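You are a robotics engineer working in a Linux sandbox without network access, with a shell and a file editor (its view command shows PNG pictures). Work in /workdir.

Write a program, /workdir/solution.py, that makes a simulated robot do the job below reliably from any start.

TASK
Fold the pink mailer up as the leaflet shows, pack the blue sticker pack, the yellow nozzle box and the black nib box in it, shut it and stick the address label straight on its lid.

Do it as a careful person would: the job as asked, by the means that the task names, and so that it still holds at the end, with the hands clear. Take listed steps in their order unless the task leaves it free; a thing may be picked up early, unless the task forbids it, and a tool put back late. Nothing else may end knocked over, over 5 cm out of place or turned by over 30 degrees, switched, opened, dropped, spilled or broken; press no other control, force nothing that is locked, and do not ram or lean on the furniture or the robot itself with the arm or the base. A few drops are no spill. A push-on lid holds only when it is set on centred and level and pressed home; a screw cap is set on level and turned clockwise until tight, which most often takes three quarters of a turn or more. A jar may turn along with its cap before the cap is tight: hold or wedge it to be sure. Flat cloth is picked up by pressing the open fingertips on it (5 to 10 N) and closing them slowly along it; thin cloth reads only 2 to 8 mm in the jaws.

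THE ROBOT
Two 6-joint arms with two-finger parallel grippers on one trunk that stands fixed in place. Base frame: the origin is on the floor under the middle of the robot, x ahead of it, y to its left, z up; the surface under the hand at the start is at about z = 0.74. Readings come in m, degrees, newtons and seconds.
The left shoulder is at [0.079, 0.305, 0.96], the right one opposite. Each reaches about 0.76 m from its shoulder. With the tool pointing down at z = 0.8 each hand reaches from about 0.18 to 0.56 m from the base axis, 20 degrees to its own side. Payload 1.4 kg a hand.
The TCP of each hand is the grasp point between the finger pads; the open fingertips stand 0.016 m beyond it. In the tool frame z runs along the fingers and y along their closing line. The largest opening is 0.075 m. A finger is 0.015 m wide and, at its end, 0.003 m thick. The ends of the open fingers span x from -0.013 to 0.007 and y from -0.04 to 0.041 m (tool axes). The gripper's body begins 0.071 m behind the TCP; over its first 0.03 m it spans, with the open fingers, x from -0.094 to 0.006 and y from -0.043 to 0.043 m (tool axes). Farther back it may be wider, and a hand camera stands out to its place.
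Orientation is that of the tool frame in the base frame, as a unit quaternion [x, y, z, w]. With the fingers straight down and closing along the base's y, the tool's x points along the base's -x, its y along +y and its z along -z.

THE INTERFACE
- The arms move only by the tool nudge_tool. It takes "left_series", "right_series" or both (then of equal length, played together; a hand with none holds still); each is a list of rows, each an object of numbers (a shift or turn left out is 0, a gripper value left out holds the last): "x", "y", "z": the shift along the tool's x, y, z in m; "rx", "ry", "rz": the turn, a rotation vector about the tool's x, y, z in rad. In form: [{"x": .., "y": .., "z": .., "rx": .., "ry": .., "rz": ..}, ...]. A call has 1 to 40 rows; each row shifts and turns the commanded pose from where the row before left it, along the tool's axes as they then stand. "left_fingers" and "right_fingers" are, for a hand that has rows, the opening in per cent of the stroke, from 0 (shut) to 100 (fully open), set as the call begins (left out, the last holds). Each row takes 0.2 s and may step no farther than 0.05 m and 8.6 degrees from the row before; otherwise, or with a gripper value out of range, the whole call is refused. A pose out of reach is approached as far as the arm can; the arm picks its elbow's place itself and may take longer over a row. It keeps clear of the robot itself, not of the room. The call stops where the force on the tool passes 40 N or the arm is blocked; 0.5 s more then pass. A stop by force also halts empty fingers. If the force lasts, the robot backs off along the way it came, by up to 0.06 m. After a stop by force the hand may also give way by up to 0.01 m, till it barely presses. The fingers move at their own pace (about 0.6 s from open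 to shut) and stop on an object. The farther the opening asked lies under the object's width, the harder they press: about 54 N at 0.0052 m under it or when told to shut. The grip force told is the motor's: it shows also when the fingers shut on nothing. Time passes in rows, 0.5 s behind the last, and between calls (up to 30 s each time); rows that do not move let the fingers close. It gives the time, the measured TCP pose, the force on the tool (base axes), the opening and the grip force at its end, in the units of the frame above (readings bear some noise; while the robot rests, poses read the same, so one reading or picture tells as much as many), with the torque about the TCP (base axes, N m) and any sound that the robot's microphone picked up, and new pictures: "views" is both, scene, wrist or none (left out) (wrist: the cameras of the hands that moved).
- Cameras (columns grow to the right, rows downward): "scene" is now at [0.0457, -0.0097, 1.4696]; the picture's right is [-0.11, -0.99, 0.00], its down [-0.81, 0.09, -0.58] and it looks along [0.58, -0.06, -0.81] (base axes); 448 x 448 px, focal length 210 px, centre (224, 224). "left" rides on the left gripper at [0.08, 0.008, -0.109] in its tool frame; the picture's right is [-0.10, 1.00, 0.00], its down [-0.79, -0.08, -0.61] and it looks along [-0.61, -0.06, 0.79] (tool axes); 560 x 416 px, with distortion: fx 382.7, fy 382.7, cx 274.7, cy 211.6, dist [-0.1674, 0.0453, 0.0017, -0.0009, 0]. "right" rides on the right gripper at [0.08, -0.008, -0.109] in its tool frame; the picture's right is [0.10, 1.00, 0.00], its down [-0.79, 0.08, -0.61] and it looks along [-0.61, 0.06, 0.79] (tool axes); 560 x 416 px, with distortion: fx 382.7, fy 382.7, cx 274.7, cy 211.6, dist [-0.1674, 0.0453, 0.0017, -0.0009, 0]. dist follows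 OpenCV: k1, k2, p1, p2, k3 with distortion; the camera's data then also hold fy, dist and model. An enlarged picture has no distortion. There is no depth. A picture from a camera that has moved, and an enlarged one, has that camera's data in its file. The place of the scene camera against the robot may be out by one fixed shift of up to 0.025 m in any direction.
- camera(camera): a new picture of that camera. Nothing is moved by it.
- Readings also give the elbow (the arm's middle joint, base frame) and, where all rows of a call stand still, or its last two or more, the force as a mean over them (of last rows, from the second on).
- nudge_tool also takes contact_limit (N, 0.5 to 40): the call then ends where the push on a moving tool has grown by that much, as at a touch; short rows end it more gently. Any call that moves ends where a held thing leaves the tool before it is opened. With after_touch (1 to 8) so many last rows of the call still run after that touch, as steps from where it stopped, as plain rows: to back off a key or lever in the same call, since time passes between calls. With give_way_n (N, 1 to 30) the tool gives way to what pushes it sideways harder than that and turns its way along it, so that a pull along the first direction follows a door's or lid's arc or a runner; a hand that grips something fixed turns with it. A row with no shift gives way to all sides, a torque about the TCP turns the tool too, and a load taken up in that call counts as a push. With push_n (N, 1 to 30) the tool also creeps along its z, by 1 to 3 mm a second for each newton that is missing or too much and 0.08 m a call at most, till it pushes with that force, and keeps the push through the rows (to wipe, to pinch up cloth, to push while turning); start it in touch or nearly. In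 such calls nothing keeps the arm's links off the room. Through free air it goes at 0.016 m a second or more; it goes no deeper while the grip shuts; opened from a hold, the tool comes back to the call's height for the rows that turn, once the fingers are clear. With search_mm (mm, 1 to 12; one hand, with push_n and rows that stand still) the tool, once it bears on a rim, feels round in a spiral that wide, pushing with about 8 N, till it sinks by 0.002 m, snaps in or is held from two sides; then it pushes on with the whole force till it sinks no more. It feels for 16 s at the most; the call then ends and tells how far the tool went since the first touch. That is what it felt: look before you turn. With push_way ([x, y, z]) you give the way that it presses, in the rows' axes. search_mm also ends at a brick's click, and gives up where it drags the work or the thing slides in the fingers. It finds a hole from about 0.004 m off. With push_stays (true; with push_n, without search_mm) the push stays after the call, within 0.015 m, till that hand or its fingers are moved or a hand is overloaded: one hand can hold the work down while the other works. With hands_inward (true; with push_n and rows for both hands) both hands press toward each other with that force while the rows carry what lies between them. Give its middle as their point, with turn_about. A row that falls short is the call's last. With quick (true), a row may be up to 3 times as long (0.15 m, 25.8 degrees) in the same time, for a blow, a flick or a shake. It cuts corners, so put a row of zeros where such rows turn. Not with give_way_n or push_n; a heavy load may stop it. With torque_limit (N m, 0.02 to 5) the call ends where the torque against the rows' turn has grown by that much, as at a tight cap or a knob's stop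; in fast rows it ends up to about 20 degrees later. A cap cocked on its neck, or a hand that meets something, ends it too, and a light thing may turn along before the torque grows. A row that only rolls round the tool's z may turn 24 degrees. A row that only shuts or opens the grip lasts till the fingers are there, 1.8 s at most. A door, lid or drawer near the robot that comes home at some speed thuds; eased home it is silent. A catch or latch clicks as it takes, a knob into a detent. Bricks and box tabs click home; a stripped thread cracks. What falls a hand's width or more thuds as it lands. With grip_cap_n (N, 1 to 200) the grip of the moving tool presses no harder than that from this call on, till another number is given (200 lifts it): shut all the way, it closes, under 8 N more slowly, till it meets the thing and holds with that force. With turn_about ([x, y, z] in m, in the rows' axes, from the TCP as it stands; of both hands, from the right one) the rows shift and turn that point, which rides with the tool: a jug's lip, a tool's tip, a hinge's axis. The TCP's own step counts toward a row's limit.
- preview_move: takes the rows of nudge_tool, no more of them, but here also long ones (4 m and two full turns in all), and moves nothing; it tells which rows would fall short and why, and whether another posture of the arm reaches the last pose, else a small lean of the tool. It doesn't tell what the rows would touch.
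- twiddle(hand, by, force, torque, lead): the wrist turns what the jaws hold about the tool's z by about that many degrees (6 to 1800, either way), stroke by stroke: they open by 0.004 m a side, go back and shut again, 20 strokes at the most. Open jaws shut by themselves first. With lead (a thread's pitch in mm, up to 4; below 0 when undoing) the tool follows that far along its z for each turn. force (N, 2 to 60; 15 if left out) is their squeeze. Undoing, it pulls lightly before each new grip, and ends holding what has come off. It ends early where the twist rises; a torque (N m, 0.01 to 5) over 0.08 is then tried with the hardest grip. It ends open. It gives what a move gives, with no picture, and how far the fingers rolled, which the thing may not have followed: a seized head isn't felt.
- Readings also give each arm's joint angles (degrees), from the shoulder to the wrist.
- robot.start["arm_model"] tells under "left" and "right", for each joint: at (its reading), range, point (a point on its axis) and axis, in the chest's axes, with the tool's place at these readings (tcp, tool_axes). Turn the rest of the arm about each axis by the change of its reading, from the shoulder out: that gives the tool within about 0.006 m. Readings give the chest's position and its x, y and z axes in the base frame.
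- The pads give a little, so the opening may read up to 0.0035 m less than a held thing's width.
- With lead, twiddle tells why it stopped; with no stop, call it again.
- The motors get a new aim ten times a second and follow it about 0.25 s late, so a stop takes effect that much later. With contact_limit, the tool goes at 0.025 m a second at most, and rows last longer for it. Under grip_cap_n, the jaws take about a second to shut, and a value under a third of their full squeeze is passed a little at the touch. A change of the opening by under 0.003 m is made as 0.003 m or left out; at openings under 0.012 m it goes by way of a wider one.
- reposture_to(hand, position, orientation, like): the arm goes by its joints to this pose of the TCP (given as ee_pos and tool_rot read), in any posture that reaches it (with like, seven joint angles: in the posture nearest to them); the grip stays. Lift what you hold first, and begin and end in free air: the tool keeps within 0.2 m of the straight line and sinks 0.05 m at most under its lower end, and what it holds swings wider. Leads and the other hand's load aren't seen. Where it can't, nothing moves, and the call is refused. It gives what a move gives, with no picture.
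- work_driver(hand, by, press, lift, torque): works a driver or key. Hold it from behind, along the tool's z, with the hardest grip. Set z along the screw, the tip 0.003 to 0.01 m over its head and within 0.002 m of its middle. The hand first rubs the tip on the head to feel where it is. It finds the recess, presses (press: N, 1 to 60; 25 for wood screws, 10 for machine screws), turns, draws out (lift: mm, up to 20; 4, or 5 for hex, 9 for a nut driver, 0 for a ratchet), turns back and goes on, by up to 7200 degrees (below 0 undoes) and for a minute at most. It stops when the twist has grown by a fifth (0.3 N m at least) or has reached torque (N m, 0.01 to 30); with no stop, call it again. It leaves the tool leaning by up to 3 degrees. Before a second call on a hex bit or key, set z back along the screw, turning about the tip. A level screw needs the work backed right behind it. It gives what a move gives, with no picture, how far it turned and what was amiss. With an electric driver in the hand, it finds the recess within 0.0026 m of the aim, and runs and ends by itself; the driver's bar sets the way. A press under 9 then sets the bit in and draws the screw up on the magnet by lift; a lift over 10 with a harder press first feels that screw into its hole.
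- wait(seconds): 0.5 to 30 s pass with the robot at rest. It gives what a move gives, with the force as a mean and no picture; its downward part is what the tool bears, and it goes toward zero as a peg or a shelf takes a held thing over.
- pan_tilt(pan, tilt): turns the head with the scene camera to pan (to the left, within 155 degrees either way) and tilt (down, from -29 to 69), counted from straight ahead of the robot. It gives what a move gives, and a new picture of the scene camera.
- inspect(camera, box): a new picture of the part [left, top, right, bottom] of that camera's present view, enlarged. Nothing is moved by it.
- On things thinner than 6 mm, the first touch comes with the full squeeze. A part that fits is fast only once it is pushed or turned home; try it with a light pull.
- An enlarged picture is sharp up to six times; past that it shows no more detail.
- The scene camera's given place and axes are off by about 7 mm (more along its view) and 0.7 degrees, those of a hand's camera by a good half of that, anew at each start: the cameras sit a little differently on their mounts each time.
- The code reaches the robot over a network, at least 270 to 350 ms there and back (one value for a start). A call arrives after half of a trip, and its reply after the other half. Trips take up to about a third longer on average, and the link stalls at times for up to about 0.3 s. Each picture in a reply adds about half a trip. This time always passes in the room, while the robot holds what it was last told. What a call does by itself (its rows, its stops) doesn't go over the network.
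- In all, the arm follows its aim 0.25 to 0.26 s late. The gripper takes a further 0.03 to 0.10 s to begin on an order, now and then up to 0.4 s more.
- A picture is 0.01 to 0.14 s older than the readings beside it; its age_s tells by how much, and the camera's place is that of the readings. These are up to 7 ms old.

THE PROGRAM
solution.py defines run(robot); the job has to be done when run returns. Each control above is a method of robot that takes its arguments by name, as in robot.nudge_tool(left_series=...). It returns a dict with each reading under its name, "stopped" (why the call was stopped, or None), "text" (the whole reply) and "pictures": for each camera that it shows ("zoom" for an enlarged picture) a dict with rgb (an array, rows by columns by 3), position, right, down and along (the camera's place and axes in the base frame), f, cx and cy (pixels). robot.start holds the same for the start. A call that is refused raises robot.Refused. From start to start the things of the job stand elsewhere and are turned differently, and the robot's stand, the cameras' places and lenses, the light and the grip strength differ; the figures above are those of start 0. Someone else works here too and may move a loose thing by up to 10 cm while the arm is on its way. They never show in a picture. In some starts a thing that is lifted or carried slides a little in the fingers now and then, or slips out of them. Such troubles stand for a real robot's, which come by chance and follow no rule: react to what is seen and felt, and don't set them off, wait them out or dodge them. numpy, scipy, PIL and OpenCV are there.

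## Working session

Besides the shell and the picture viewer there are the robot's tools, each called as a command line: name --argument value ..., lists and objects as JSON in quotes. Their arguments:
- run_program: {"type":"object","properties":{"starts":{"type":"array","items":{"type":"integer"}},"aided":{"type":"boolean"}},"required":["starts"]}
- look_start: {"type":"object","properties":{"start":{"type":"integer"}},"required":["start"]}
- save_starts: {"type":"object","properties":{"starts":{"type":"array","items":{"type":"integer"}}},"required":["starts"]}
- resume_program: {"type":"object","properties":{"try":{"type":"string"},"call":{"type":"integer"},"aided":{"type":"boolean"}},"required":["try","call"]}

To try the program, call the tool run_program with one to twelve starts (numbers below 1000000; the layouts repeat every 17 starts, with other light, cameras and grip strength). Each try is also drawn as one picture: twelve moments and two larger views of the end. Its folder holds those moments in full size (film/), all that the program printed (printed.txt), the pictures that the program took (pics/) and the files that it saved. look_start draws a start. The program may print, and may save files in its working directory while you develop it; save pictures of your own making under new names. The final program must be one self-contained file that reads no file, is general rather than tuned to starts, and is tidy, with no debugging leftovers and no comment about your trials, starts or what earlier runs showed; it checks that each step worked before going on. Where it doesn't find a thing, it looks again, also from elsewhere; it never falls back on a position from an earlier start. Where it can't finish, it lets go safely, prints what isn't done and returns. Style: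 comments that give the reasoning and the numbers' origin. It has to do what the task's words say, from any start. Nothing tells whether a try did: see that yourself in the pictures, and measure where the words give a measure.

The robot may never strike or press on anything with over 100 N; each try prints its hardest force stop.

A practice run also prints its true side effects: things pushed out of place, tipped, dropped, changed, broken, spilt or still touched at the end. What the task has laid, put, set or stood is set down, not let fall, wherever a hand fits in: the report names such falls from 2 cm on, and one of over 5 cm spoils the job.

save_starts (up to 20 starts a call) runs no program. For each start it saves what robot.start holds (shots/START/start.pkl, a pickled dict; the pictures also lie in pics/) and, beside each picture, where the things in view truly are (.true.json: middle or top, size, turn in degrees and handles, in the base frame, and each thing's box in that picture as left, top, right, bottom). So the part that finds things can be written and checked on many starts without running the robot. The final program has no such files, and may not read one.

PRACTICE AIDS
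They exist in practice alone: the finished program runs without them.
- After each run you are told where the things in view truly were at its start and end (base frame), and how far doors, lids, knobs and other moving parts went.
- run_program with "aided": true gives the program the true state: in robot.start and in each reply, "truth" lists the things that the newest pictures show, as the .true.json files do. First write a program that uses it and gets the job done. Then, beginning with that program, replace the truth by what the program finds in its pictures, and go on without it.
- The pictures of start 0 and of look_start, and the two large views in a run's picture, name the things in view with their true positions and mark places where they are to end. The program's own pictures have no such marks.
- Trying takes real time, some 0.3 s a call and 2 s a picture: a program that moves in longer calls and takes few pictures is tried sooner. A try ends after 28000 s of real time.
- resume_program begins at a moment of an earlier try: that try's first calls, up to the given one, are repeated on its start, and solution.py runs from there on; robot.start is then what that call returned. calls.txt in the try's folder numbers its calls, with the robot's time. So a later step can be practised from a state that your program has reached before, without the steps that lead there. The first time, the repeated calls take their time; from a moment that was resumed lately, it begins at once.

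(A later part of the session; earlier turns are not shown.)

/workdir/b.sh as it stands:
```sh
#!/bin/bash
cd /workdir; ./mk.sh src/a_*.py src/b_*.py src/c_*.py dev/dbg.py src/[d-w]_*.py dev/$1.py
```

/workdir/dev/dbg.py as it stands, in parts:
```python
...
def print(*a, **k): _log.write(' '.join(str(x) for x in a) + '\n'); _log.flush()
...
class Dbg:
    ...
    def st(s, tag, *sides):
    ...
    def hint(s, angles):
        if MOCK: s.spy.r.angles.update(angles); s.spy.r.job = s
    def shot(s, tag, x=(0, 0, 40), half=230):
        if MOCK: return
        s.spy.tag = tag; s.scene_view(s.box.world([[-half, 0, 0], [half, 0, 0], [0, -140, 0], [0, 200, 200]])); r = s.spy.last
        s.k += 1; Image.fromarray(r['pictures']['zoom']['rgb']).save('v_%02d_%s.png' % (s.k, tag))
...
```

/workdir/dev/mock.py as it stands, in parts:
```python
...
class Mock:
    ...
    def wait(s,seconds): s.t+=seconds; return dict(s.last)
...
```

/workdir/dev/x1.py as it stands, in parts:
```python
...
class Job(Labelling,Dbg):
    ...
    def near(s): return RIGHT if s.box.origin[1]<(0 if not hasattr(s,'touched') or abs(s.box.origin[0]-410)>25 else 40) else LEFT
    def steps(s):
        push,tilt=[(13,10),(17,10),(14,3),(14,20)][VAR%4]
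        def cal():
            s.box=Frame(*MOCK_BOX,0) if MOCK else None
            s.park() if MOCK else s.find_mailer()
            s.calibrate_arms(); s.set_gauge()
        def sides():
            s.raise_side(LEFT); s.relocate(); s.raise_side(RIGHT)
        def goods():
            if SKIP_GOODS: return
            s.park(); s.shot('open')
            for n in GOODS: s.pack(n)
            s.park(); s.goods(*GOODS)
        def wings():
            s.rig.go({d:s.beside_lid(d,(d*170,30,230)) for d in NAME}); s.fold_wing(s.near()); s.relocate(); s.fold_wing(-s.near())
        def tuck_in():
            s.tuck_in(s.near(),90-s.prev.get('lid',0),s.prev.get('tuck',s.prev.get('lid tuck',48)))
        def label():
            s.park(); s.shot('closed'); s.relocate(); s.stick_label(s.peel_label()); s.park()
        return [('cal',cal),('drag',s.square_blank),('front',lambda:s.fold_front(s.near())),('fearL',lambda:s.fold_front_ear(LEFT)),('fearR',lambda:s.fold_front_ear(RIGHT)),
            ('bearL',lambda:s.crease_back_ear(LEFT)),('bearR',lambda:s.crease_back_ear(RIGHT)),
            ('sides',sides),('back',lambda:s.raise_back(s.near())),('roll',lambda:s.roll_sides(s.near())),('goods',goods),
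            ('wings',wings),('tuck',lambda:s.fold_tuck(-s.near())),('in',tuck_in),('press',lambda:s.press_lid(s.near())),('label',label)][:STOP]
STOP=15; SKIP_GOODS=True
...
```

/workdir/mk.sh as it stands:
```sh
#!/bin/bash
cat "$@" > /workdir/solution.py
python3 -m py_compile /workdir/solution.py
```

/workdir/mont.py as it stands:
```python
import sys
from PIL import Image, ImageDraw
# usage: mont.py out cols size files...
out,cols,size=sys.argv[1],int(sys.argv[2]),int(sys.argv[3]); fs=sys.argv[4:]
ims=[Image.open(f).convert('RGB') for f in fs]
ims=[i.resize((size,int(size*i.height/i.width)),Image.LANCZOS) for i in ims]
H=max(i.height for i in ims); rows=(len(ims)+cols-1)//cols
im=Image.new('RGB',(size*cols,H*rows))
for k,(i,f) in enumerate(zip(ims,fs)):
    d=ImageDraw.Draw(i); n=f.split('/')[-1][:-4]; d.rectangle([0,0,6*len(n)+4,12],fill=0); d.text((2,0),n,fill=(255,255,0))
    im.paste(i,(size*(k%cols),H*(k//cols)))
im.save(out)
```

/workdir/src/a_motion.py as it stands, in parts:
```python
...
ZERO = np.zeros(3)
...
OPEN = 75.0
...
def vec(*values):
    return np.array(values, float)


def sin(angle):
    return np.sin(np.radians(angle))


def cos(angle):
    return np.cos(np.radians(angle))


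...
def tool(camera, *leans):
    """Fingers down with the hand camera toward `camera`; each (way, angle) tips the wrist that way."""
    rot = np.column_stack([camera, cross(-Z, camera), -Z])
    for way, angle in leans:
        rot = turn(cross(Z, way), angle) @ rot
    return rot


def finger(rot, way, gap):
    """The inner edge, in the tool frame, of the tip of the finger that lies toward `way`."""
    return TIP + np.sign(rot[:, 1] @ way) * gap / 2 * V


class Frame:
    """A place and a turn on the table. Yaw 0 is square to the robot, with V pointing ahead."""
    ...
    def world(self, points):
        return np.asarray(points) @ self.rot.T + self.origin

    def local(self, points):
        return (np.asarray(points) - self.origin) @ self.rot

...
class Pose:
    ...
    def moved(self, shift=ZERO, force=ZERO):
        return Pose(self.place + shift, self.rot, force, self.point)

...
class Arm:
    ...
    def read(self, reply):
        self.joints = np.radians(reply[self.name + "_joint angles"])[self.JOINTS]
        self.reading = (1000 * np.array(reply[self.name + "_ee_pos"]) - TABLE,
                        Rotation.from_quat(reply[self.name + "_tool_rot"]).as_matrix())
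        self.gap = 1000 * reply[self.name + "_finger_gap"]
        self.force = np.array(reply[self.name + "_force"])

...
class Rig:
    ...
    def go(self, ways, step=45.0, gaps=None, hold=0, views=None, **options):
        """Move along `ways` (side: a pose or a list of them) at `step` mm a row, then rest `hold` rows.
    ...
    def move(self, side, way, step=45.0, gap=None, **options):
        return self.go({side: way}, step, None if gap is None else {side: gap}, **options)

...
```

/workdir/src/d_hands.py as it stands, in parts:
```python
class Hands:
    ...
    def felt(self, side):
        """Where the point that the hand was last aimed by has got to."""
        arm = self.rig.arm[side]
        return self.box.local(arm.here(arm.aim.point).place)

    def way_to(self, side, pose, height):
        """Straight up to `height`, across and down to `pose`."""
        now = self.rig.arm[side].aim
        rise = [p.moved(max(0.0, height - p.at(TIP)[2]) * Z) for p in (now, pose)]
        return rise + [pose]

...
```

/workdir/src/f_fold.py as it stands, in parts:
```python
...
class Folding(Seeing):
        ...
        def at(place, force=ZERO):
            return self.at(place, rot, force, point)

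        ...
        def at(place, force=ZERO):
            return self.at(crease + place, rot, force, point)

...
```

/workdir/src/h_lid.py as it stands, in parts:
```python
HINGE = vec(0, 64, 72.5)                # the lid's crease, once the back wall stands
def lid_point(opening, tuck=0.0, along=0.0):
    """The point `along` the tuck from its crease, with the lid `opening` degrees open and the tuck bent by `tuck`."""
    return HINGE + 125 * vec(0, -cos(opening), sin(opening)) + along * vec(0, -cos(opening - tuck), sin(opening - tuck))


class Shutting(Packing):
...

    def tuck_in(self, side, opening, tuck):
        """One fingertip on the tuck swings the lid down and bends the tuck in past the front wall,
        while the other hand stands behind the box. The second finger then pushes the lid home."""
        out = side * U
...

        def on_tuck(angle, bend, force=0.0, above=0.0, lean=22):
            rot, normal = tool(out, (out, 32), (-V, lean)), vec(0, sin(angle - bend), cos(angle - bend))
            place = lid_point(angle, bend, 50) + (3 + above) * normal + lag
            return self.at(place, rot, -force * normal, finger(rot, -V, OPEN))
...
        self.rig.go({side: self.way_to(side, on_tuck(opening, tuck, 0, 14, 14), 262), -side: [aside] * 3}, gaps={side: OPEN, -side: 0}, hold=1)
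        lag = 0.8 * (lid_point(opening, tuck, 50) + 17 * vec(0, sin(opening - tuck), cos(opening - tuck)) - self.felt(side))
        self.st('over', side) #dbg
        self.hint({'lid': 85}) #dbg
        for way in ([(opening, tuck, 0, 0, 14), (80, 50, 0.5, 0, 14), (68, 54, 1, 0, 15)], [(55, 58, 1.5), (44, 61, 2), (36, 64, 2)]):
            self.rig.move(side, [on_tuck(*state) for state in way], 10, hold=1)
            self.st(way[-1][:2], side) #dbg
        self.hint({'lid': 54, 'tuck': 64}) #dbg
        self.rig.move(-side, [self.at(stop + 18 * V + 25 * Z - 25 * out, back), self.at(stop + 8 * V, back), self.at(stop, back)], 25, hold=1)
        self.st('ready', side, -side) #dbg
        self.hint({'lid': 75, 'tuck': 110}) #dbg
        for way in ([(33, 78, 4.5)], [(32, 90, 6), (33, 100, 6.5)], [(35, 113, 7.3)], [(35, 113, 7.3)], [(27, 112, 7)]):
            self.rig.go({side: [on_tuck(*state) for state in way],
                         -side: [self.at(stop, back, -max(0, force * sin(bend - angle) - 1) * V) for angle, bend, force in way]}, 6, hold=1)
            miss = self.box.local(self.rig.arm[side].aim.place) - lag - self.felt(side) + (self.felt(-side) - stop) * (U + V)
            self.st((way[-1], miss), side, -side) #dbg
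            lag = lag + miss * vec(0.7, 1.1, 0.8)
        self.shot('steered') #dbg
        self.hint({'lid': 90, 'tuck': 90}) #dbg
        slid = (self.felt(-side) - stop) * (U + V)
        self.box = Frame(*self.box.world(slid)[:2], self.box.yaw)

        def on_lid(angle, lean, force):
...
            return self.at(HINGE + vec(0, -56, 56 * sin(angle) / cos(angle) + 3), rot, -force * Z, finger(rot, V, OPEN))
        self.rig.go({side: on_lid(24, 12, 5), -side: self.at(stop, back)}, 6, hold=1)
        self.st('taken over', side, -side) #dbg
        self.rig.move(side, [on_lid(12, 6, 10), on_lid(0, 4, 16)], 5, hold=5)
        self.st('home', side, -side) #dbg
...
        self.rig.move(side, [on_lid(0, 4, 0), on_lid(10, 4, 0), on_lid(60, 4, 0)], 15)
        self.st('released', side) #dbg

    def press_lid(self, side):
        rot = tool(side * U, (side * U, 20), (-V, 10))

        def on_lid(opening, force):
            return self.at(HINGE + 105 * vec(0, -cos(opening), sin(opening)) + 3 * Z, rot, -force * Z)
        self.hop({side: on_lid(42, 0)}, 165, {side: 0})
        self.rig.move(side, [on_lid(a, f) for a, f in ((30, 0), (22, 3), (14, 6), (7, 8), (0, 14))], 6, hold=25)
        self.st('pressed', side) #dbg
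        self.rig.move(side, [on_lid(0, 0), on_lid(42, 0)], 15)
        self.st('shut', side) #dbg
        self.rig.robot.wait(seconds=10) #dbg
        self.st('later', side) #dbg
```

resume_program --try "047_start9" --call 167 --aided true

```text
start 9: the program ran to its end; ended at 505 s after 50 calls; force stops 0; side effects: none; picture: runs/051_start9/film.png
truly, at the start (base frame, m): pink mailer middle [0.432, -0.023, 0.741], turned -64.0 degrees; blue sticker pack middle [0.521, -0.464, 0.756], turned -101.0 degrees; pink mailer inside top [0.435, -0.022, 0.743], turned -64.0 degrees; yellow nozzle box middle [0.605, -0.48, 0.756], turned -101.0 degrees; black nib box middle [0.438, -0.447, 0.756], turned -101.0 degrees; address label middle [0.372, 0.33, 0.815], turned -106.0 degrees; label feeder middle [0.409, 0.319, 0.777], turned -106.0 degrees; pink mailer left inner wall middle [0.339, 0.172, 0.741], turned to 0.0 degrees (shut 90.0, open 0.0); pink mailer left wall top middle [0.355, 0.137, 0.741], turned to 0.0 degrees (shut 90.0, open 0.0); order goods board middle [0.521, -0.464, 0.744], turned -101.0 degrees; pink mailer left outer wall middle [0.372, 0.102, 0.741], turned to 0.0 degrees (shut 90.0, open 0.0); pink mailer left back ear middle [0.465, 0.135, 0.741], turned to 0.0 degrees (shut 90.0, open 0.0); pink mailer left front ear middle [0.288, 0.05, 0.741], turned to -0.0 degrees (shut 90.0, open 0.0); pink mailer left lid wing middle [0.559, 0.169, 0.741], turned to 0.0 degrees (shut 90.0, open 0.0)
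truly, at the end (base frame, m): pink mailer middle [0.438, -0.018, 0.741], turned -91.0 degrees; address label middle [0.372, 0.33, 0.815], turned -106.0 degrees; pink mailer lid middle [0.448, -0.018, 0.847], turned to 55.8 degrees (shut 90.0, open 0.0); pink mailer tuck flap middle [0.364, -0.017, 0.874], turned to 44.8 degrees (shut 90.0, open 0.0); pink mailer right lid wing middle [0.432, -0.108, 0.825], turned to 93.8 degrees (shut 90.0, open 0.0); pink mailer left lid wing middle [0.434, 0.073, 0.825], turned to 93.5 degrees (shut 90.0, open 0.0); pink mailer right wall top middle [0.436, -0.118, 0.813], turned to 82.9 degrees (shut 90.0, open 0.0); pink mailer front wall middle [0.374, -0.017, 0.777], turned to 91.0 degrees (shut 90.0, open 0.0); pink mailer left wall top middle [0.439, 0.083, 0.813], turned to 84.0 degrees (shut 90.0, open 0.0); pink mailer back wall middle [0.501, -0.018, 0.777], turned to 91.1 degrees (shut 90.0, open 0.0); pink mailer right inner wall middle [0.437, -0.114, 0.778], turned to 96.5 degrees (shut 90.0, open 0.0); pink mailer left inner wall middle [0.439, 0.079, 0.778], turned to 95.4 degrees (shut 90.0, open 0.0); pink mailer right outer wall middle [0.436, -0.121, 0.777], turned to 89.7 degrees (shut 90.0, open 0.0); pink mailer left outer wall middle [0.439, 0.086, 0.777], turned to 89.7 degrees (shut 90.0, open 0.0); label feeder middle [0.409, 0.319, 0.777], turned -106.0 degrees; mailer leaflet middle [0.837, -0.136, 0.873], turned -103.0 degrees
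truly, parts that move: pink mailer left inner wall turns from 90 (shut) to 0 (open) degrees: 0 at the start, 0 to 95.4 on the way, 95.4 at the end; pink mailer left wall top turns from 90 (shut) to 0 (open) degrees: 0 at the start, 0 to 84.4 on the way, 84 at the end; pink mailer left outer wall turns from 90 (shut) to 0 (open) degrees: 0 at the start, 0 to 89.7 on the way, 89.7 at the end; pink mailer left back ear turns from 90 (shut) to 0 (open) degrees: 0 at the start, 0 to 0 on the way, 0 at the end; pink mailer left front ear turns from 90 (shut) to 0 (open) degrees: -0 at the start, -0 to -0 on the way, -0 at the end; pink mailer left lid wing turns from 90 (shut) to 0 (open) degrees: 0 at the start, 0 to 172 on the way, 93.5 at the end; pink mailer right wall top turns from 90 (shut) to 0 (open) degrees: 83.4 at the start, 82.9 to 83.4 on the way, 82.9 at the end; pink mailer right lid wing turns from 90 (shut) to 0 (open) degrees: 0.1 at the start, 0.1 to 172 on the way, 93.8 at the end
```

```bash
cd /workdir; d=$(ls -d runs/*start9|tail -1); sed -n '/== wings/,$p' $d/log.txt; ls $d | grep v_
```

```text
== wings: call 188 t=414
[191]50 l(-46,40,215.1)F(-2,2,6)g2 lid=8 tuck=47 |-1,0 y-1 t5
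[192]100 l(-46,34,198.5)F(-1,0,8)g2 lid=6 tuck=82 |-1,0 y-1 t4
[195]tuck l(-110,12,243.5)F(1,3,0)g30 lid=1 tuck=46 |-2,1 y-1 t0
== tuck: call 196 t=438
[197]over r(2,37,241.6)F(-3,4,3)g75 
[198](68,54) r(-1,-29,202.9)F(-1,2,2)g75 bW=91 lid=19 tuck=64 |0,0 y0 t2
[199](36,64) r(-0,-81,126.3)F(0,-1,2)g75 lid=55
[200]ready r(-0,-82,126.0)F(2,-1,2)g75 l(-3,68,53.4)F(2,11,-1)g0  |2,-2 y-1 t0
[201]((33,78,4.5),([-4.,1.5,0.6])) r(2,-80,106.8)F(0,-3,3)g75 l(-2,68,54.9)F(1,7,-0)g0 lid=62 tuck=71 |2,0 y-1 t0
[202]((33,100,6.5),([-3.3,-3.2,0.5])) r(2,-62,95.2)F(0,-5,3)g75 l(-1,66,54.5)F(-0,6,1)g0 tuck=99 |2,0 y0 t0
[203]((35,113,7.3),([-0.5,6.3,1.])) r(-0,-57,94.9)F(-0,-4,6)g75 l(-1,69,53.4)F(-0,3,2)g0 fW=91 |0,3 y-1 t0
[204]((35,113,7.3),([-0.5,6.1,1.5])) r(-0,-56,94.4)F(4,-12,3)g75 l(-1,69,53.4)F(-0,5,1)g0  |0,3 y-1 t0
[205]((27,112,7),([1.9,6.7,-2.])) r(-3,-56,81.7)F(1,-8,8)g75 l(-1,73,53.1)F(-1,2,0)g0 lid=68 tuck=96 |-2,8 y-2 t0
[207]takenover r(-1,5,97.7)F(-0,-3,3)g75 l(-1,72,55.4)F(-1,-8,0)g0 lid=71 tuck=89 |1,2 y-1 t0
[208]home r(7,-3,71.1)F(4,-6,27)g74 l(-1,71,55.8)F(-1,-6,0)g0 lid=87 tuck=40 |6,-0 y-1 t0
[210]released r(-1,8,168.3)F(1,-1,-2)g75 lid=55 tuck=50 |0,9 y0 t0
== in: call 211 t=474
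[214]pressed r(7,-47,76.1)F(3,-4,26)g0 lid=88 tuck=30 |5,-7 y0 t0
[215]shut r(-0,-15,144.9)F(-2,-0,0)g0 lid=56 tuck=45 |4,-4 y-1 t0
[216]later r(-0,-15,144.9)F(-2,-0,0)g0  |4,-4 y-1 t0
== press: call 217 t=504
v_10_wings.png
v_11_tuck.png
v_12_steered.png
v_13_in.png
v_14_press.png
v_15_end.png
```

```bash
cd /workdir; python3 - <<'E'
s=open('src/h_lid.py').read()
s=s.replace("lid_point(angle, bend, 50) + (3 + above)","lid_point(angle, bend, 53) + (5 + above)").replace("lid_point(opening, tuck, 50) + 17 *","lid_point(opening, tuck, 53) + 19 *")
s=s.replace("([(33, 78, 4.5)], [(32, 90, 6), (33, 100, 6.5)], [(35, 113, 7.3)], [(35, 113, 7.3)], [(27, 112, 7)])","([(38, 78, 4), (40, 90, 5.5), (42, 100, 6.5)], [(44, 117, 7.3)], [(42, 117, 7.3)], [(34, 117, 7), (27, 114, 7)])")
s=s.replace("(44, 61, 2), (36, 64, 2)","(44, 61, 2), (38, 64, 2)")
open('src/h_lid.py','w').write(s)
E
./b.sh x1; python3 dev/mock.py 9 366,-68 | sed -n '/^in/,$p'
```

```text
in
  over joint=2(r4)
  ready plates=0(l:f-b/back)
  ((42, 100, 6.5), array([-0., -0.,  0.])) plates=0(l:f+b/back)
  released plates=0(l:f-b/back)
press
time 467
```

resume_program --try "047_start9" --call 167 --aided true

```text
start 9: the program ran to its end; ended at 495 s after 48 calls; force stops 1, the hardest at 40 N; side effects: mo box lid is still touched; mo box flap is still touched; picture: runs/052_start9/film.png
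truly, at the start (base frame, m): pink mailer middle [0.432, -0.023, 0.741], turned -64.0 degrees; blue sticker pack middle [0.521, -0.464, 0.756], turned -101.0 degrees; pink mailer inside top [0.435, -0.022, 0.743], turned -64.0 degrees; yellow nozzle box middle [0.605, -0.48, 0.756], turned -101.0 degrees; black nib box middle [0.438, -0.447, 0.756], turned -101.0 degrees; address label middle [0.372, 0.33, 0.815], turned -106.0 degrees; label feeder middle [0.409, 0.319, 0.777], turned -106.0 degrees; pink mailer left inner wall middle [0.339, 0.172, 0.741], turned to 0.0 degrees (shut 90.0, open 0.0); pink mailer left wall top middle [0.355, 0.137, 0.741], turned to 0.0 degrees (shut 90.0, open 0.0); order goods board middle [0.521, -0.464, 0.744], turned -101.0 degrees; pink mailer left outer wall middle [0.372, 0.102, 0.741], turned to 0.0 degrees (shut 90.0, open 0.0); pink mailer left back ear middle [0.465, 0.135, 0.741], turned to 0.0 degrees (shut 90.0, open 0.0); pink mailer left front ear middle [0.288, 0.05, 0.741], turned to -0.0 degrees (shut 90.0, open 0.0); pink mailer left lid wing middle [0.559, 0.169, 0.741], turned to 0.0 degrees (shut 90.0, open 0.0)
truly, at the end (base frame, m): pink mailer middle [0.288, -0.025, 0.774], turned -90.0 degrees; pink mailer inside top [0.293, -0.025, 0.773], turned -90.0 degrees; black nib box middle [0.438, -0.447, 0.756], turned -101.0 degrees; address label middle [0.372, 0.33, 0.815], turned -106.0 degrees; pink mailer lid middle [0.377, -0.022, 0.868], turned to 32.0 degrees (shut 90.0, open 0.0); pink mailer tuck flap middle [0.342, -0.021, 0.924], turned to 97.2 degrees (shut 90.0, open 0.0); pink mailer right lid wing middle [0.351, -0.113, 0.869], turned to 93.7 degrees (shut 90.0, open 0.0); pink mailer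 left lid wing middle [0.349, 0.068, 0.865], turned to 92.5 degrees (shut 90.0, open 0.0); pink mailer front wall middle [0.249, -0.024, 0.835], turned to 90.4 degrees (shut 90.0, open 0.0); pink mailer right wall top middle [0.323, -0.124, 0.839], turned to 81.8 degrees (shut 90.0, open 0.0); pink mailer back wall middle [0.362, -0.025, 0.775], turned to 89.0 degrees (shut 90.0, open 0.0); pink mailer left wall top middle [0.322, 0.077, 0.835], turned to 83.0 degrees (shut 90.0, open 0.0); pink mailer right inner wall middle [0.307, -0.121, 0.809], turned to 97.5 degrees (shut 90.0, open 0.0); pink mailer right outer wall middle [0.306, -0.128, 0.808], turned to 89.7 degrees (shut 90.0, open 0.0); pink mailer left inner wall middle [0.305, 0.072, 0.804], turned to 96.4 degrees (shut 90.0, open 0.0); pink mailer left outer wall middle [0.305, 0.079, 0.803], turned to 89.6 degrees (shut 90.0, open 0.0)
truly, parts that move: pink mailer left inner wall turns from 90 (shut) to 0 (open) degrees: 0 at the start, 0 to 96.4 on the way, 96.4 at the end; pink mailer left wall top turns from 90 (shut) to 0 (open) degrees: 0 at the start, 0 to 84.4 on the way, 83 at the end; pink mailer left outer wall turns from 90 (shut) to 0 (open) degrees: 0 at the start, 0 to 89.7 on the way, 89.6 at the end; pink mailer left back ear turns from 90 (shut) to 0 (open) degrees: 0 at the start, 0 to 0 on the way, 0 at the end; pink mailer left front ear turns from 90 (shut) to 0 (open) degrees: -0 at the start, -0 to -0 on the way, -0 at the end; pink mailer left lid wing turns from 90 (shut) to 0 (open) degrees: 0 at the start, 0 to 172 on the way, 92.5 at the end; pink mailer right wall top turns from 90 (shut) to 0 (open) degrees: 83.4 at the start, 81.8 to 83.4 on the way, 81.8 at the end;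 pink mailer right lid wing turns from 90 (shut) to 0 (open) degrees: 0.1 at the start, 0.1 to 172 on the way, 93.7 at the end
```

```bash
cd /workdir; d=$(ls -d runs/*start9|tail -1); sed -n '/== tuck/,$p' $d/log.txt; ls $d | grep v_
```

```text
== tuck: call 196 t=437
[197]over r(2,36,245.9)F(-2,4,2)g75 
[198](68,54) r(-1,-31,206.0)F(-1,4,3)g75 bW=91 lid=17 tuck=66 |-0,-1 y0 t3
[199](38,64) r(-0,-81,132.1)F(1,-0,2)g75 lid=52
[200]ready r(-0,-82,131.8)F(1,-1,3)g75 l(-2,67,54.5)F(2,6,-0)g0  |1,-2 y-1 t0
[201]((42,100,6.5),([-4.2,-4.5,-0.9])) r(3,-59,114.7)F(3,-5,2)g75 l(-1,66,56.2)F(-1,-5,0)g0 tuck=100 |2,-1 y0 t0
[202]((44,117,7.3),([-0.1,-8.3,-1.9])) r(-1,-42,112.0)F(3,-5,2)g75 l(-1,64,56.0)F(2,10,-1)g0 lid=48 tuck=123 |0,-3 y-1 t0
[203]((42,117,7.3),([1.2,-8.7,-2.5])) r(-3,-47,108.8)F(-1,-0,1)g75 l(-1,59,55.3)F(-1,-1,0)g0 lid=47 |-1,-7 y0 t0
[204]((27,114,7),([4.4,-19.3,-12.5])) r(-6,-48,89.1)F(2,-3,8)g75 l(-2,56,56.3)F(-0,2,1)g0 lid=37 tuck=84 |-1,-14 y0 t4
[206]takenover r(-3,36,123.2)F(3,-3,15)g75 l(-0,72,55.0)F(2,5,-0)g0 tuck=81 |1,-2 y1 t8
[207]home r(-2,54,104.1)F(4,-5,30)g75 l(-1,93,50.4)F(-0,7,-4)g0 bW=85 lid=57 |2,1 y2 t23
[209]released r(1,9,169.2)F(1,-1,-3)g75 bW=89 lid=23 tuck=62 |6,-39 y1 t5
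== in: call 210 t=473
  !! 212 stopped in row 14 (right hand): the force on the tool passed its limit at 40 N 
[212]pressed r(-9,19,130.3)F(5,-3,8)g62 Ri=97 fW=91 lid=59 tuck=90 |-8,-31 y-3 t42
[213]shut r(2,-28,135.2)F(-0,-1,-2)g62 lid=32 tuck=97 |4,-88 y-1 t29
[214]later r(2,-28,135.2)F(-0,-1,-2)g62  |4,-88 y-1 t28
== press: call 215 t=494
v_10_wings.png
v_11_tuck.png
v_12_steered.png
v_13_in.png
v_14_press.png
v_15_end.png
```

```bash
cd /workdir; python3 - <<'E'
s=open('src/h_lid.py').read()
i=s.index("    def tuck_in(self"); j=s.index("    def press_lid")
s=s[:i]+'''    def tuck_in(self, side, opening, tuck):
        """One fingertip on the tuck swings the lid down and bends the tuck in past the front wall,
        while the other hand stands behind the box. The second finger then pushes the lid home."""
        out, gap = side * U, 62
        back, stop = tool(-out, (-out, 48), (V, 22)), vec(0, 68, 55)

        def pose(place, lean, force=ZERO, way=-V, gap=gap):
            rot = tool(out, (out, 32), (-V, lean))
            return self.at(place + lag, rot, force, finger(rot, way, gap))

        def on_tuck(angle, bend, lean, force=0.0, above=0.0):
            normal = vec(0, sin(angle - bend), cos(angle - bend))
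            return pose(lid_point(angle, bend, 53) + (5 + above) * normal, lean, -force * normal)

        def miss():
            return self.box.local(self.rig.arm[side].aim.place) - lag - self.felt(side)
        lag, aside = ZERO, self.at((-side * 165, 70, 130), tool(-out, (-out, 45)))
        self.rig.go({side: self.way_to(side, on_tuck(opening, tuck, 14, 0, 14), 262), -side: [aside] * 3}, gaps={side: gap, -side: 0}, hold=1)
        lag = 0.8 * miss()
        self.st('over', side) #dbg
        self.hint({'lid': 85}) #dbg
        self.rig.move(side, [on_tuck(*state) for state in ((opening, tuck, 14), (80, 50, 14, 0.5), (68, 54, 16, 1), (55, 58, 22, 1.5),
                                                           (44, 61, 24, 2), (38, 64, 24, 2))], 10, hold=1)
        self.st('lowered', side) #dbg
        self.hint({'lid': 54, 'tuck': 64}) #dbg
        self.rig.move(-side, [self.at(stop + 18 * V + 25 * Z - 25 * out, back), self.at(stop + 8 * V, back), self.at(stop + V, back)], 25, hold=1)
        self.st('ready', side, -side) #dbg
        self.hint({'lid': 75, 'tuck': 110}) #dbg
        for way in ([(-76, 123, 24, 3.5), (-67, 118, 22, 4.5), (-59, 112, 18, 5)], [(-51, 103, 13, 5)], [(-51, 99, 13, 5)], [(-51, 84, 16, 5)]):
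            self.rig.go({side: [pose(vec(0, v, z), lean, vec(0, force, -2)) for v, z, lean, force in way],
                         -side: [self.at(stop, back, (1.5 - force) * V) for *_, force in way]}, 6, hold=1)
            slid = (self.felt(-side) - stop) * (U + V)
            self.st((way[-1], miss() + slid), side, -side) #dbg
            lag = lag + (miss() + slid) * vec(0.7, 1.1, 0.8)
        self.shot('steered') #dbg
        self.hint({'lid': 90, 'tuck': 90}) #dbg
        self.box, lag = Frame(*self.box.world(slid)[:2], self.box.yaw), ZERO

        def on_lid(angle, lean, force):
            return pose(HINGE + 66 * vec(0, -cos(angle), sin(angle)) + 4 * Z, lean, -force * Z, V, OPEN)
        self.rig.go({side: on_lid(20, 10, 5), -side: self.at(stop + 2 * V, back)}, 6, {side: OPEN}, hold=2)
        self.st('taken over', side, -side) #dbg
        self.rig.move(side, [on_lid(10, 6, 8), on_lid(0, 4, 12)], 5, hold=5)
        self.st('home', side, -side) #dbg
        self.rig.move(-side, [self.at(stop + 8 * V, back), self.at(stop + 18 * V + 25 * Z - 25 * out, back), aside, self.at((-side * 250, 0, 180), tool(-V, (-out, 25)))])
        self.rig.move(side, [on_lid(0, 4, 0), on_lid(10, 4, 0), on_lid(10, 4, 0).moved(110 * Z)], 15)
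        self.st('released', side) #dbg
        self.rig.robot.wait(seconds=10) #dbg
        self.st('later', side) #dbg

'''+s[j:]
s=s.replace("""        self.st('shut', side) #dbg
        self.rig.robot.wait(seconds=10) #dbg
        self.st('later', side) #dbg
""","""        self.st('shut', side) #dbg
""")
open('src/h_lid.py','w').write(s)
s=open('dev/x1.py').read()
s=s.replace("('press',lambda:s.press_lid(s.near())),","").replace("STOP=15","STOP=14")
open('dev/x1.py','w').write(s)
E
./b.sh x1; python3 dev/mock.py 9 366,-68 | sed -n '/^in/,$p'
```

```text
in
  over joint=2(r4)
  ready plates=0(l:f-b/back)
  ((-59, 112, 18, 5), array([-0.,  0., -0.])) plates=0(l:f+b/back)
  released plates=0(l:f-b/back)
time 451
```

resume_program --try "047_start9" --call 167 --aided true

```text
start 9: the program ran to its end; ended at 483 s after 43 calls; force stops 0; side effects: none; picture: runs/053_start9/film.png
truly, at the start (base frame, m): pink mailer middle [0.432, -0.023, 0.741], turned -64.0 degrees; blue sticker pack middle [0.521, -0.464, 0.756], turned -101.0 degrees; pink mailer inside top [0.435, -0.022, 0.743], turned -64.0 degrees; yellow nozzle box middle [0.605, -0.48, 0.756], turned -101.0 degrees; black nib box middle [0.438, -0.447, 0.756], turned -101.0 degrees; address label middle [0.372, 0.33, 0.815], turned -106.0 degrees; label feeder middle [0.409, 0.319, 0.777], turned -106.0 degrees; pink mailer left inner wall middle [0.339, 0.172, 0.741], turned to 0.0 degrees (shut 90.0, open 0.0); pink mailer left wall top middle [0.355, 0.137, 0.741], turned to 0.0 degrees (shut 90.0, open 0.0); order goods board middle [0.521, -0.464, 0.744], turned -101.0 degrees; pink mailer left outer wall middle [0.372, 0.102, 0.741], turned to 0.0 degrees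 (shut 90.0, open 0.0); pink mailer left back ear middle [0.465, 0.135, 0.741], turned to 0.0 degrees (shut 90.0, open 0.0); pink mailer left front ear middle [0.288, 0.05, 0.741], turned to -0.0 degrees (shut 90.0, open 0.0); pink mailer left lid wing middle [0.559, 0.169, 0.741], turned to 0.0 degrees (shut 90.0, open 0.0)
truly, at the end (base frame, m): pink mailer middle [0.415, -0.019, 0.741], turned -90.0 degrees; blue sticker pack middle [0.521, -0.464, 0.756], turned -101.0 degrees; black nib box middle [0.438, -0.447, 0.756], turned -101.0 degrees; address label middle [0.372, 0.33, 0.815], turned -106.0 degrees; pink mailer lid middle [0.416, -0.019, 0.81], turned to 91.5 degrees (shut 90.0, open 0.0); pink mailer right wall top middle [0.414, -0.119, 0.813], turned to 83.1 degrees (shut 90.0, open 0.0); pink mailer left wall top middle [0.416, 0.081, 0.813], turned to 84.1 degrees (shut 90.0, open 0.0); pink mailer front wall middle [0.351, -0.018, 0.777], turned to 89.4 degrees (shut 90.0, open 0.0); pink mailer tuck flap middle [0.354, -0.018, 0.776], turned to 88.1 degrees (shut 90.0, open 0.0); label feeder middle [0.409, 0.319, 0.777], turned -106.0 degrees; pink mailer right lid wing middle [0.416, -0.109, 0.784], turned to 94.0 degrees (shut 90.0, open 0.0); pink mailer left lid wing middle [0.417, 0.072, 0.784], turned to 92.0 degrees (shut 90.0, open 0.0); pink mailer back wall middle [0.479, -0.019, 0.777], turned to 90.6 degrees (shut 90.0, open 0.0); pink mailer right inner wall middle [0.414, -0.115, 0.778], turned to 96.3 degrees (shut 90.0, open 0.0); pink mailer right outer wall middle [0.414, -0.122, 0.777], turned to 89.7 degrees (shut 90.0, open 0.0); pink mailer left inner wall middle [0.416, 0.078, 0.778], turned to 95.2 degrees (shut 90.0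, open 0.0)
truly, parts that move: pink mailer left inner wall turns from 90 (shut) to 0 (open) degrees: 0 at the start, 0 to 95.2 on the way, 95.2 at the end; pink mailer left wall top turns from 90 (shut) to 0 (open) degrees: 0 at the start, 0 to 84.4 on the way, 84.1 at the end; pink mailer left outer wall turns from 90 (shut) to 0 (open) degrees: 0 at the start, 0 to 89.6 on the way, 89.6 at the end; pink mailer left back ear turns from 90 (shut) to 0 (open) degrees: 0 at the start, 0 to 0 on the way, 0 at the end; pink mailer left front ear turns from 90 (shut) to 0 (open) degrees: -0 at the start, -0 to -0 on the way, -0 at the end; pink mailer left lid wing turns from 90 (shut) to 0 (open) degrees: 0 at the start, 0 to 172 on the way, 92 at the end; pink mailer right wall top turns from 90 (shut) to 0 (open) degrees: 83.4 at the start, 83.1 to 83.4 on the way, 83.1 at the end; pink mailer right lid wing turns from 90 (shut) to 0 (open) degrees: 0.1 at the start, 0.1 to 172 on the way, 94 at the end
```

```bash
cd /workdir; d=$(ls -d runs/*start9|tail -1); sed -n '/== tuck/,$p' $d/log.txt; ls $d | grep v_
```

```text
== tuck: call 196 t=437
[197]over r(1,36,246.3)F(-2,1,2)g62 
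[198]lowered r(-0,-82,132.2)F(0,2,2)g62 bW=91 lid=52 tuck=65
[199]ready r(0,-83,131.7)F(1,0,1)g62 l(-1,69,53.9)F(1,6,-1)g0 
[200]((-59,112,18,5),([-0.9,-6.2,-2.8])) r(1,-54,114.8)F(3,-6,1)g62 l(-0,67,54.2)F(1,9,-2)g0 lid=50 tuck=105
[201]((-51,103,13,5),([-1.1,-0.1,0.1])) r(1,-52,102.9)F(3,-5,2)g62 l(-0,67,53.9)F(-0,7,-1)g0 lid=54 tuck=111
[202]((-51,99,13,5),([-0.6,-0.3,-0.5])) r(0,-52,99.5)F(1,-2,4)g62 l(-0,67,53.9)F(1,6,-1)g0 tuck=112
[203]((-51,84,16,5),([0.4,-3.7,-1.4])) r(-0,-48,85.4)F(1,-4,4)g62 l(-0,67,53.9)F(0,6,-1)g0 lid=62 tuck=119
[205]takenover r(-1,7,101.4)F(1,-1,5)g75 l(-1,68,53.7)F(-1,-1,0)g0 tuck=105 |1,-5 y0 t0
[206]home r(6,-7,74.1)F(1,-3,16)g75 l(-1,68,53.9)F(1,-2,-0)g0 lid=91 tuck=88 |6,-13 y0 t0
[208]released r(1,-0,195.3)F(1,-1,-2)g75  |5,-11 y0 t0
[209]later r(1,-0,195.3)F(1,-1,-2)g75  |5,-11 y0 t0
== in: call 210 t=482
v_10_wings.png
v_11_tuck.png
v_12_steered.png
v_13_in.png
v_14_end.png
```

```bash
cd /workdir; python3 mont.py /tmp/m.png 2 600 runs/053_start9/v_12_steered.png runs/053_start9/v_14_end.png; grep -n -i "click" runs/053_start9/calls.txt | head; python3 - <<'E'
import pickle
c=pickle.load(open('/workdir/runs/053_start9/calls.pkl','rb'))
for x in c[-8:]: print(x['n'],[l for l in x['r']['text'].split('\n') if not l.startswith(('left','right','chest','head'))])
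E
cp -r src dev/src_053
```

```text
204 ['3.22 times; it has an f, cx and cy of its own']
205 ['t: 459.8']
206 ['t: 462.9']
207 ['t: 467.6']
208 ['t: 470.8']
209 ['t: 481.6']
210 ['3.20 times; it has an f, cx and cy of its own']
211 ['3.20 times; it has an f, cx and cy of its own']
```

View /tmp/m.png

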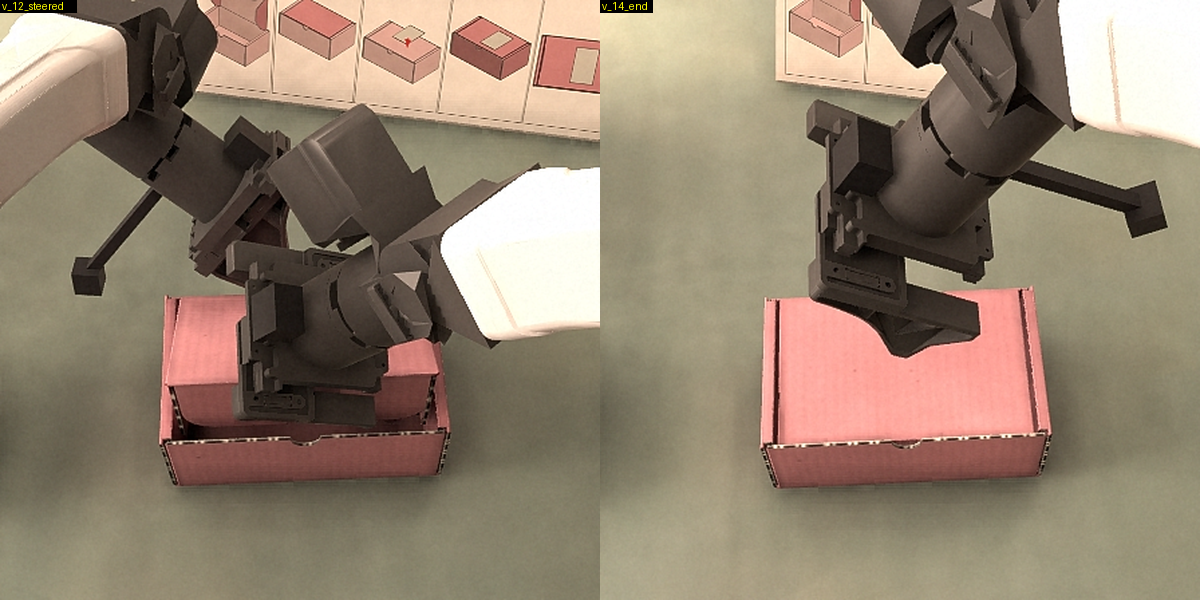

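```bash
cd /workdir; python3 - <<'E'
import pickle,glob,os
for f in sorted(glob.glob('runs/*/keep.pkl')):
    if int(f[5:8])<28: continue
    p,st=pickle.load(open(f,'rb'))
    print(f[5:-9],round(st['t']),' '.join(f"{x['tag']}:{x['key'][0]}" for x in p if x['key']=='zoom'), '| other',''.join(x['key'][0] for x in p if x['key']!='zoom'))
E
ls state | sed 's/_.*//' | sort -n | uniq -c | tr '\n' ' '; du -sh runs; df -h /workdir | tail -1; cat dev/things.py
```

```text
028_start14 0 drag:z front:z fearL:z fearR:z bearL:z bearR:z sides:z back:z end:z | other srlrlrlrlrlrllrlrlrlrlrlrlrlr
028_start9 0 drag:z end:z | other srlrlrlrlrlrllr
029_start0 0 drag:z front:z fearL:z fearR:z end:z | other srlrlrlrlrlrl
029_start14 0 drag:z front:z fearL:z fearR:z end:z | other srlrlrlrlrlrl
029_start9 0 drag:z front:z fearL:z fearR:z end:z | other srlrlrlrlrlrl
030_start0 0  | other srlrlrlrlrlrl
030_start22 0  | other srlrlrlrlrlrl
031_start0 0 drag:z end:z | other srlrlrlrlrlrl
031_start14 0 drag:z front:z fearL:z fearR:z bearL:z bearR:z sides:z back:z end:z | other srlrlrlrlrlrl
031_start9 0 drag:z front:z fearL:z fearR:z bearL:z bearR:z sides:z back:z end:z | other srlrlrlrlrlrl
032_start0 0  | other srlrlrlrlrlrl
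032_start9 0  | other srlrlrlrlrlrl
033_start0 0  | other srlrlrlrlrlrl
033_start9 0  | other srlrlrlrlrlrl
034_start26 0  | other srlrlrlrlrlrl
034_start43 0  | other srlrlrlrlrlrl
034_start9 0  | other srlrlrlrlrlrl
035_start0 0 drag:z front:z fearL:z fearR:z bearL:z bearR:z sides:z back:z L:z rolled:z rollL:z L:z rolled:z rollR:z end:z | other srlrlrlrlrlrl
035_start11 0 drag:z front:z fearL:z fearR:z bearL:z bearR:z sides:z back:z L:z rolled:z rollL:z L:z rolled:z rollR:z end:z | other srlrlrlrlrlrl
035_start14 0 drag:z front:z fearL:z fearR:z bearL:z bearR:z sides:z back:z L:z rolled:z rollL:z L:z rolled:z rollR:z end:z | other srlrlrlrlrlrl
035_start9 0 drag:z front:z fearL:z fearR:z bearL:z bearR:z sides:z back:z L:z rolled:z rollL:z L:z rolled:z rollR:z end:z | other srlrlrlrlrlrl
036_start0 0 front:z fearL:z fearR:z bearL:z bearR:z sides:z back:z L:z rolled:z rollL:z L:z rolled:z rollR:z end:z | other srlrlrlrlrlrl
036_start17 0 touch:z lift:z shut:z peel:z free:z over:z land:z laid:z open:z off:z done:z label:z end:z | other srlrlrlrlrlrlsllllllllllll
036_start31 0 touch:z lift:z shut:z peel:z free:z over:z land:z laid:z open:z off:z done:z label:z end:z | other srlrlrlrlrlrlsllllllllllll
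036_start9 0 front:z fearL:z fearR:z bearL:z bearR:z sides:z back:z L:z rolled:z rollL:z L:z rolled:z rollR:z end:z | other srlrlrlrlrlrl
037_start9 302 L:z end:z | other 
038_start9 302 end:z | other 
039_start9 302 end:z | other 
040_start9 302 end:z | other 
041_start9 302 end:z | other 
042_start9 302 end:z | other 
043_start9 302 end:z | other 
044_start9 302 end:z | other 
045_start9 302 end:z | other 
046_start9 302 end:z | other 
047_start9 302 roll:z | other 
048_start9 373 open:z goods:z wings:z tuck:z lower:z steered:z in:z press:z closed:z label:z end:z | other srrssrrssrrsssssss
049_start9 522 lower:z steered:z in:z press:z end:z | other 
050_start9 373 goods:z wings:z tuck:z lower:z steered:z in:z press:z end:z | other 
051_start9 373 wings:z tuck:z steered:z in:z press:z end:z | other 
052_start9 373 wings:z tuck:z steered:z in:z press:z end:z | other 
053_start9 373 wings:z tuck:z steered:z in:z end:z | other 
     11 0      38 9       3 17       3 31 1.4G	runs
/dev/vda        252G  3.1G   79G   4% /
import pickle,glob,json,numpy as np
# true start places of the things, from any start of each layout
T={}
for n in range(17):
    d={}
    for f in glob.glob(f'/workdir/shots/{n}/pics/*.true.json'):
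        for t in json.load(open(f))['things']: d[t['name']]=t
    T[n]=d
def place(n,name):
    d=T[n]
    if name in d: return np.array(d[name]['centre'])*1000-[0,0,740],d[name]['yaw']
    if name=='address label':
        f=d['label feeder']; a=np.radians(f['yaw']-90); return np.array(f['centre'])*1000-[0,0,740-38]+38*np.array([np.cos(a),np.sin(a),0]),f['yaw']
```

```bash
cd /workdir; python3 mont.py /tmp/m.png 4 448 $(ls runs/036_start9/v_*{front,fearL,fearR,bearR,sides,back}.png) runs/047_start9/v_*roll.png runs/048_start9/v_*{open,goods,wings,tuck,closed}.png; python3 - <<'E'
import pickle
p,st=pickle.load(open('/workdir/runs/036_start9/keep.pkl','rb'))
print(p[0]['pic']['rgb'].shape,[x['pic']['rgb'].shape for x in p if x['key']=='zoom'][:2], p[0]['pic'].keys(), st['head pan, tilt'])
for n in range(17):
    s=pickle.load(open(f'/workdir/shots/{n}/start.pkl','rb')); print(s['head pan, tilt'],end=' ')
E
```

```text
(448, 448, 3) [(448, 448, 3), (448, 448, 3)] dict_keys(['position', 'right', 'down', 'along', 'f', 'cx', 'cy', 'age_s', 'rgb']) [-3.7, 62.1]
[-6.0, 54.3] [3.4, 61.0] [-8.0, 63.3] [-3.7, 62.3] [-3.5, 55.4] [-4.7, 54.8] [-17.9, 61.5] [-9.3, 52.3] [-9.0, 51.5] [-3.7, 62.1] [-3.9, 51.5] [0.3, 51.1] [-1.3, 56.5] [-3.9, 54.0] [2.4, 48.7] [-11.8, 56.4] [-11.5, 50.1] 
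```

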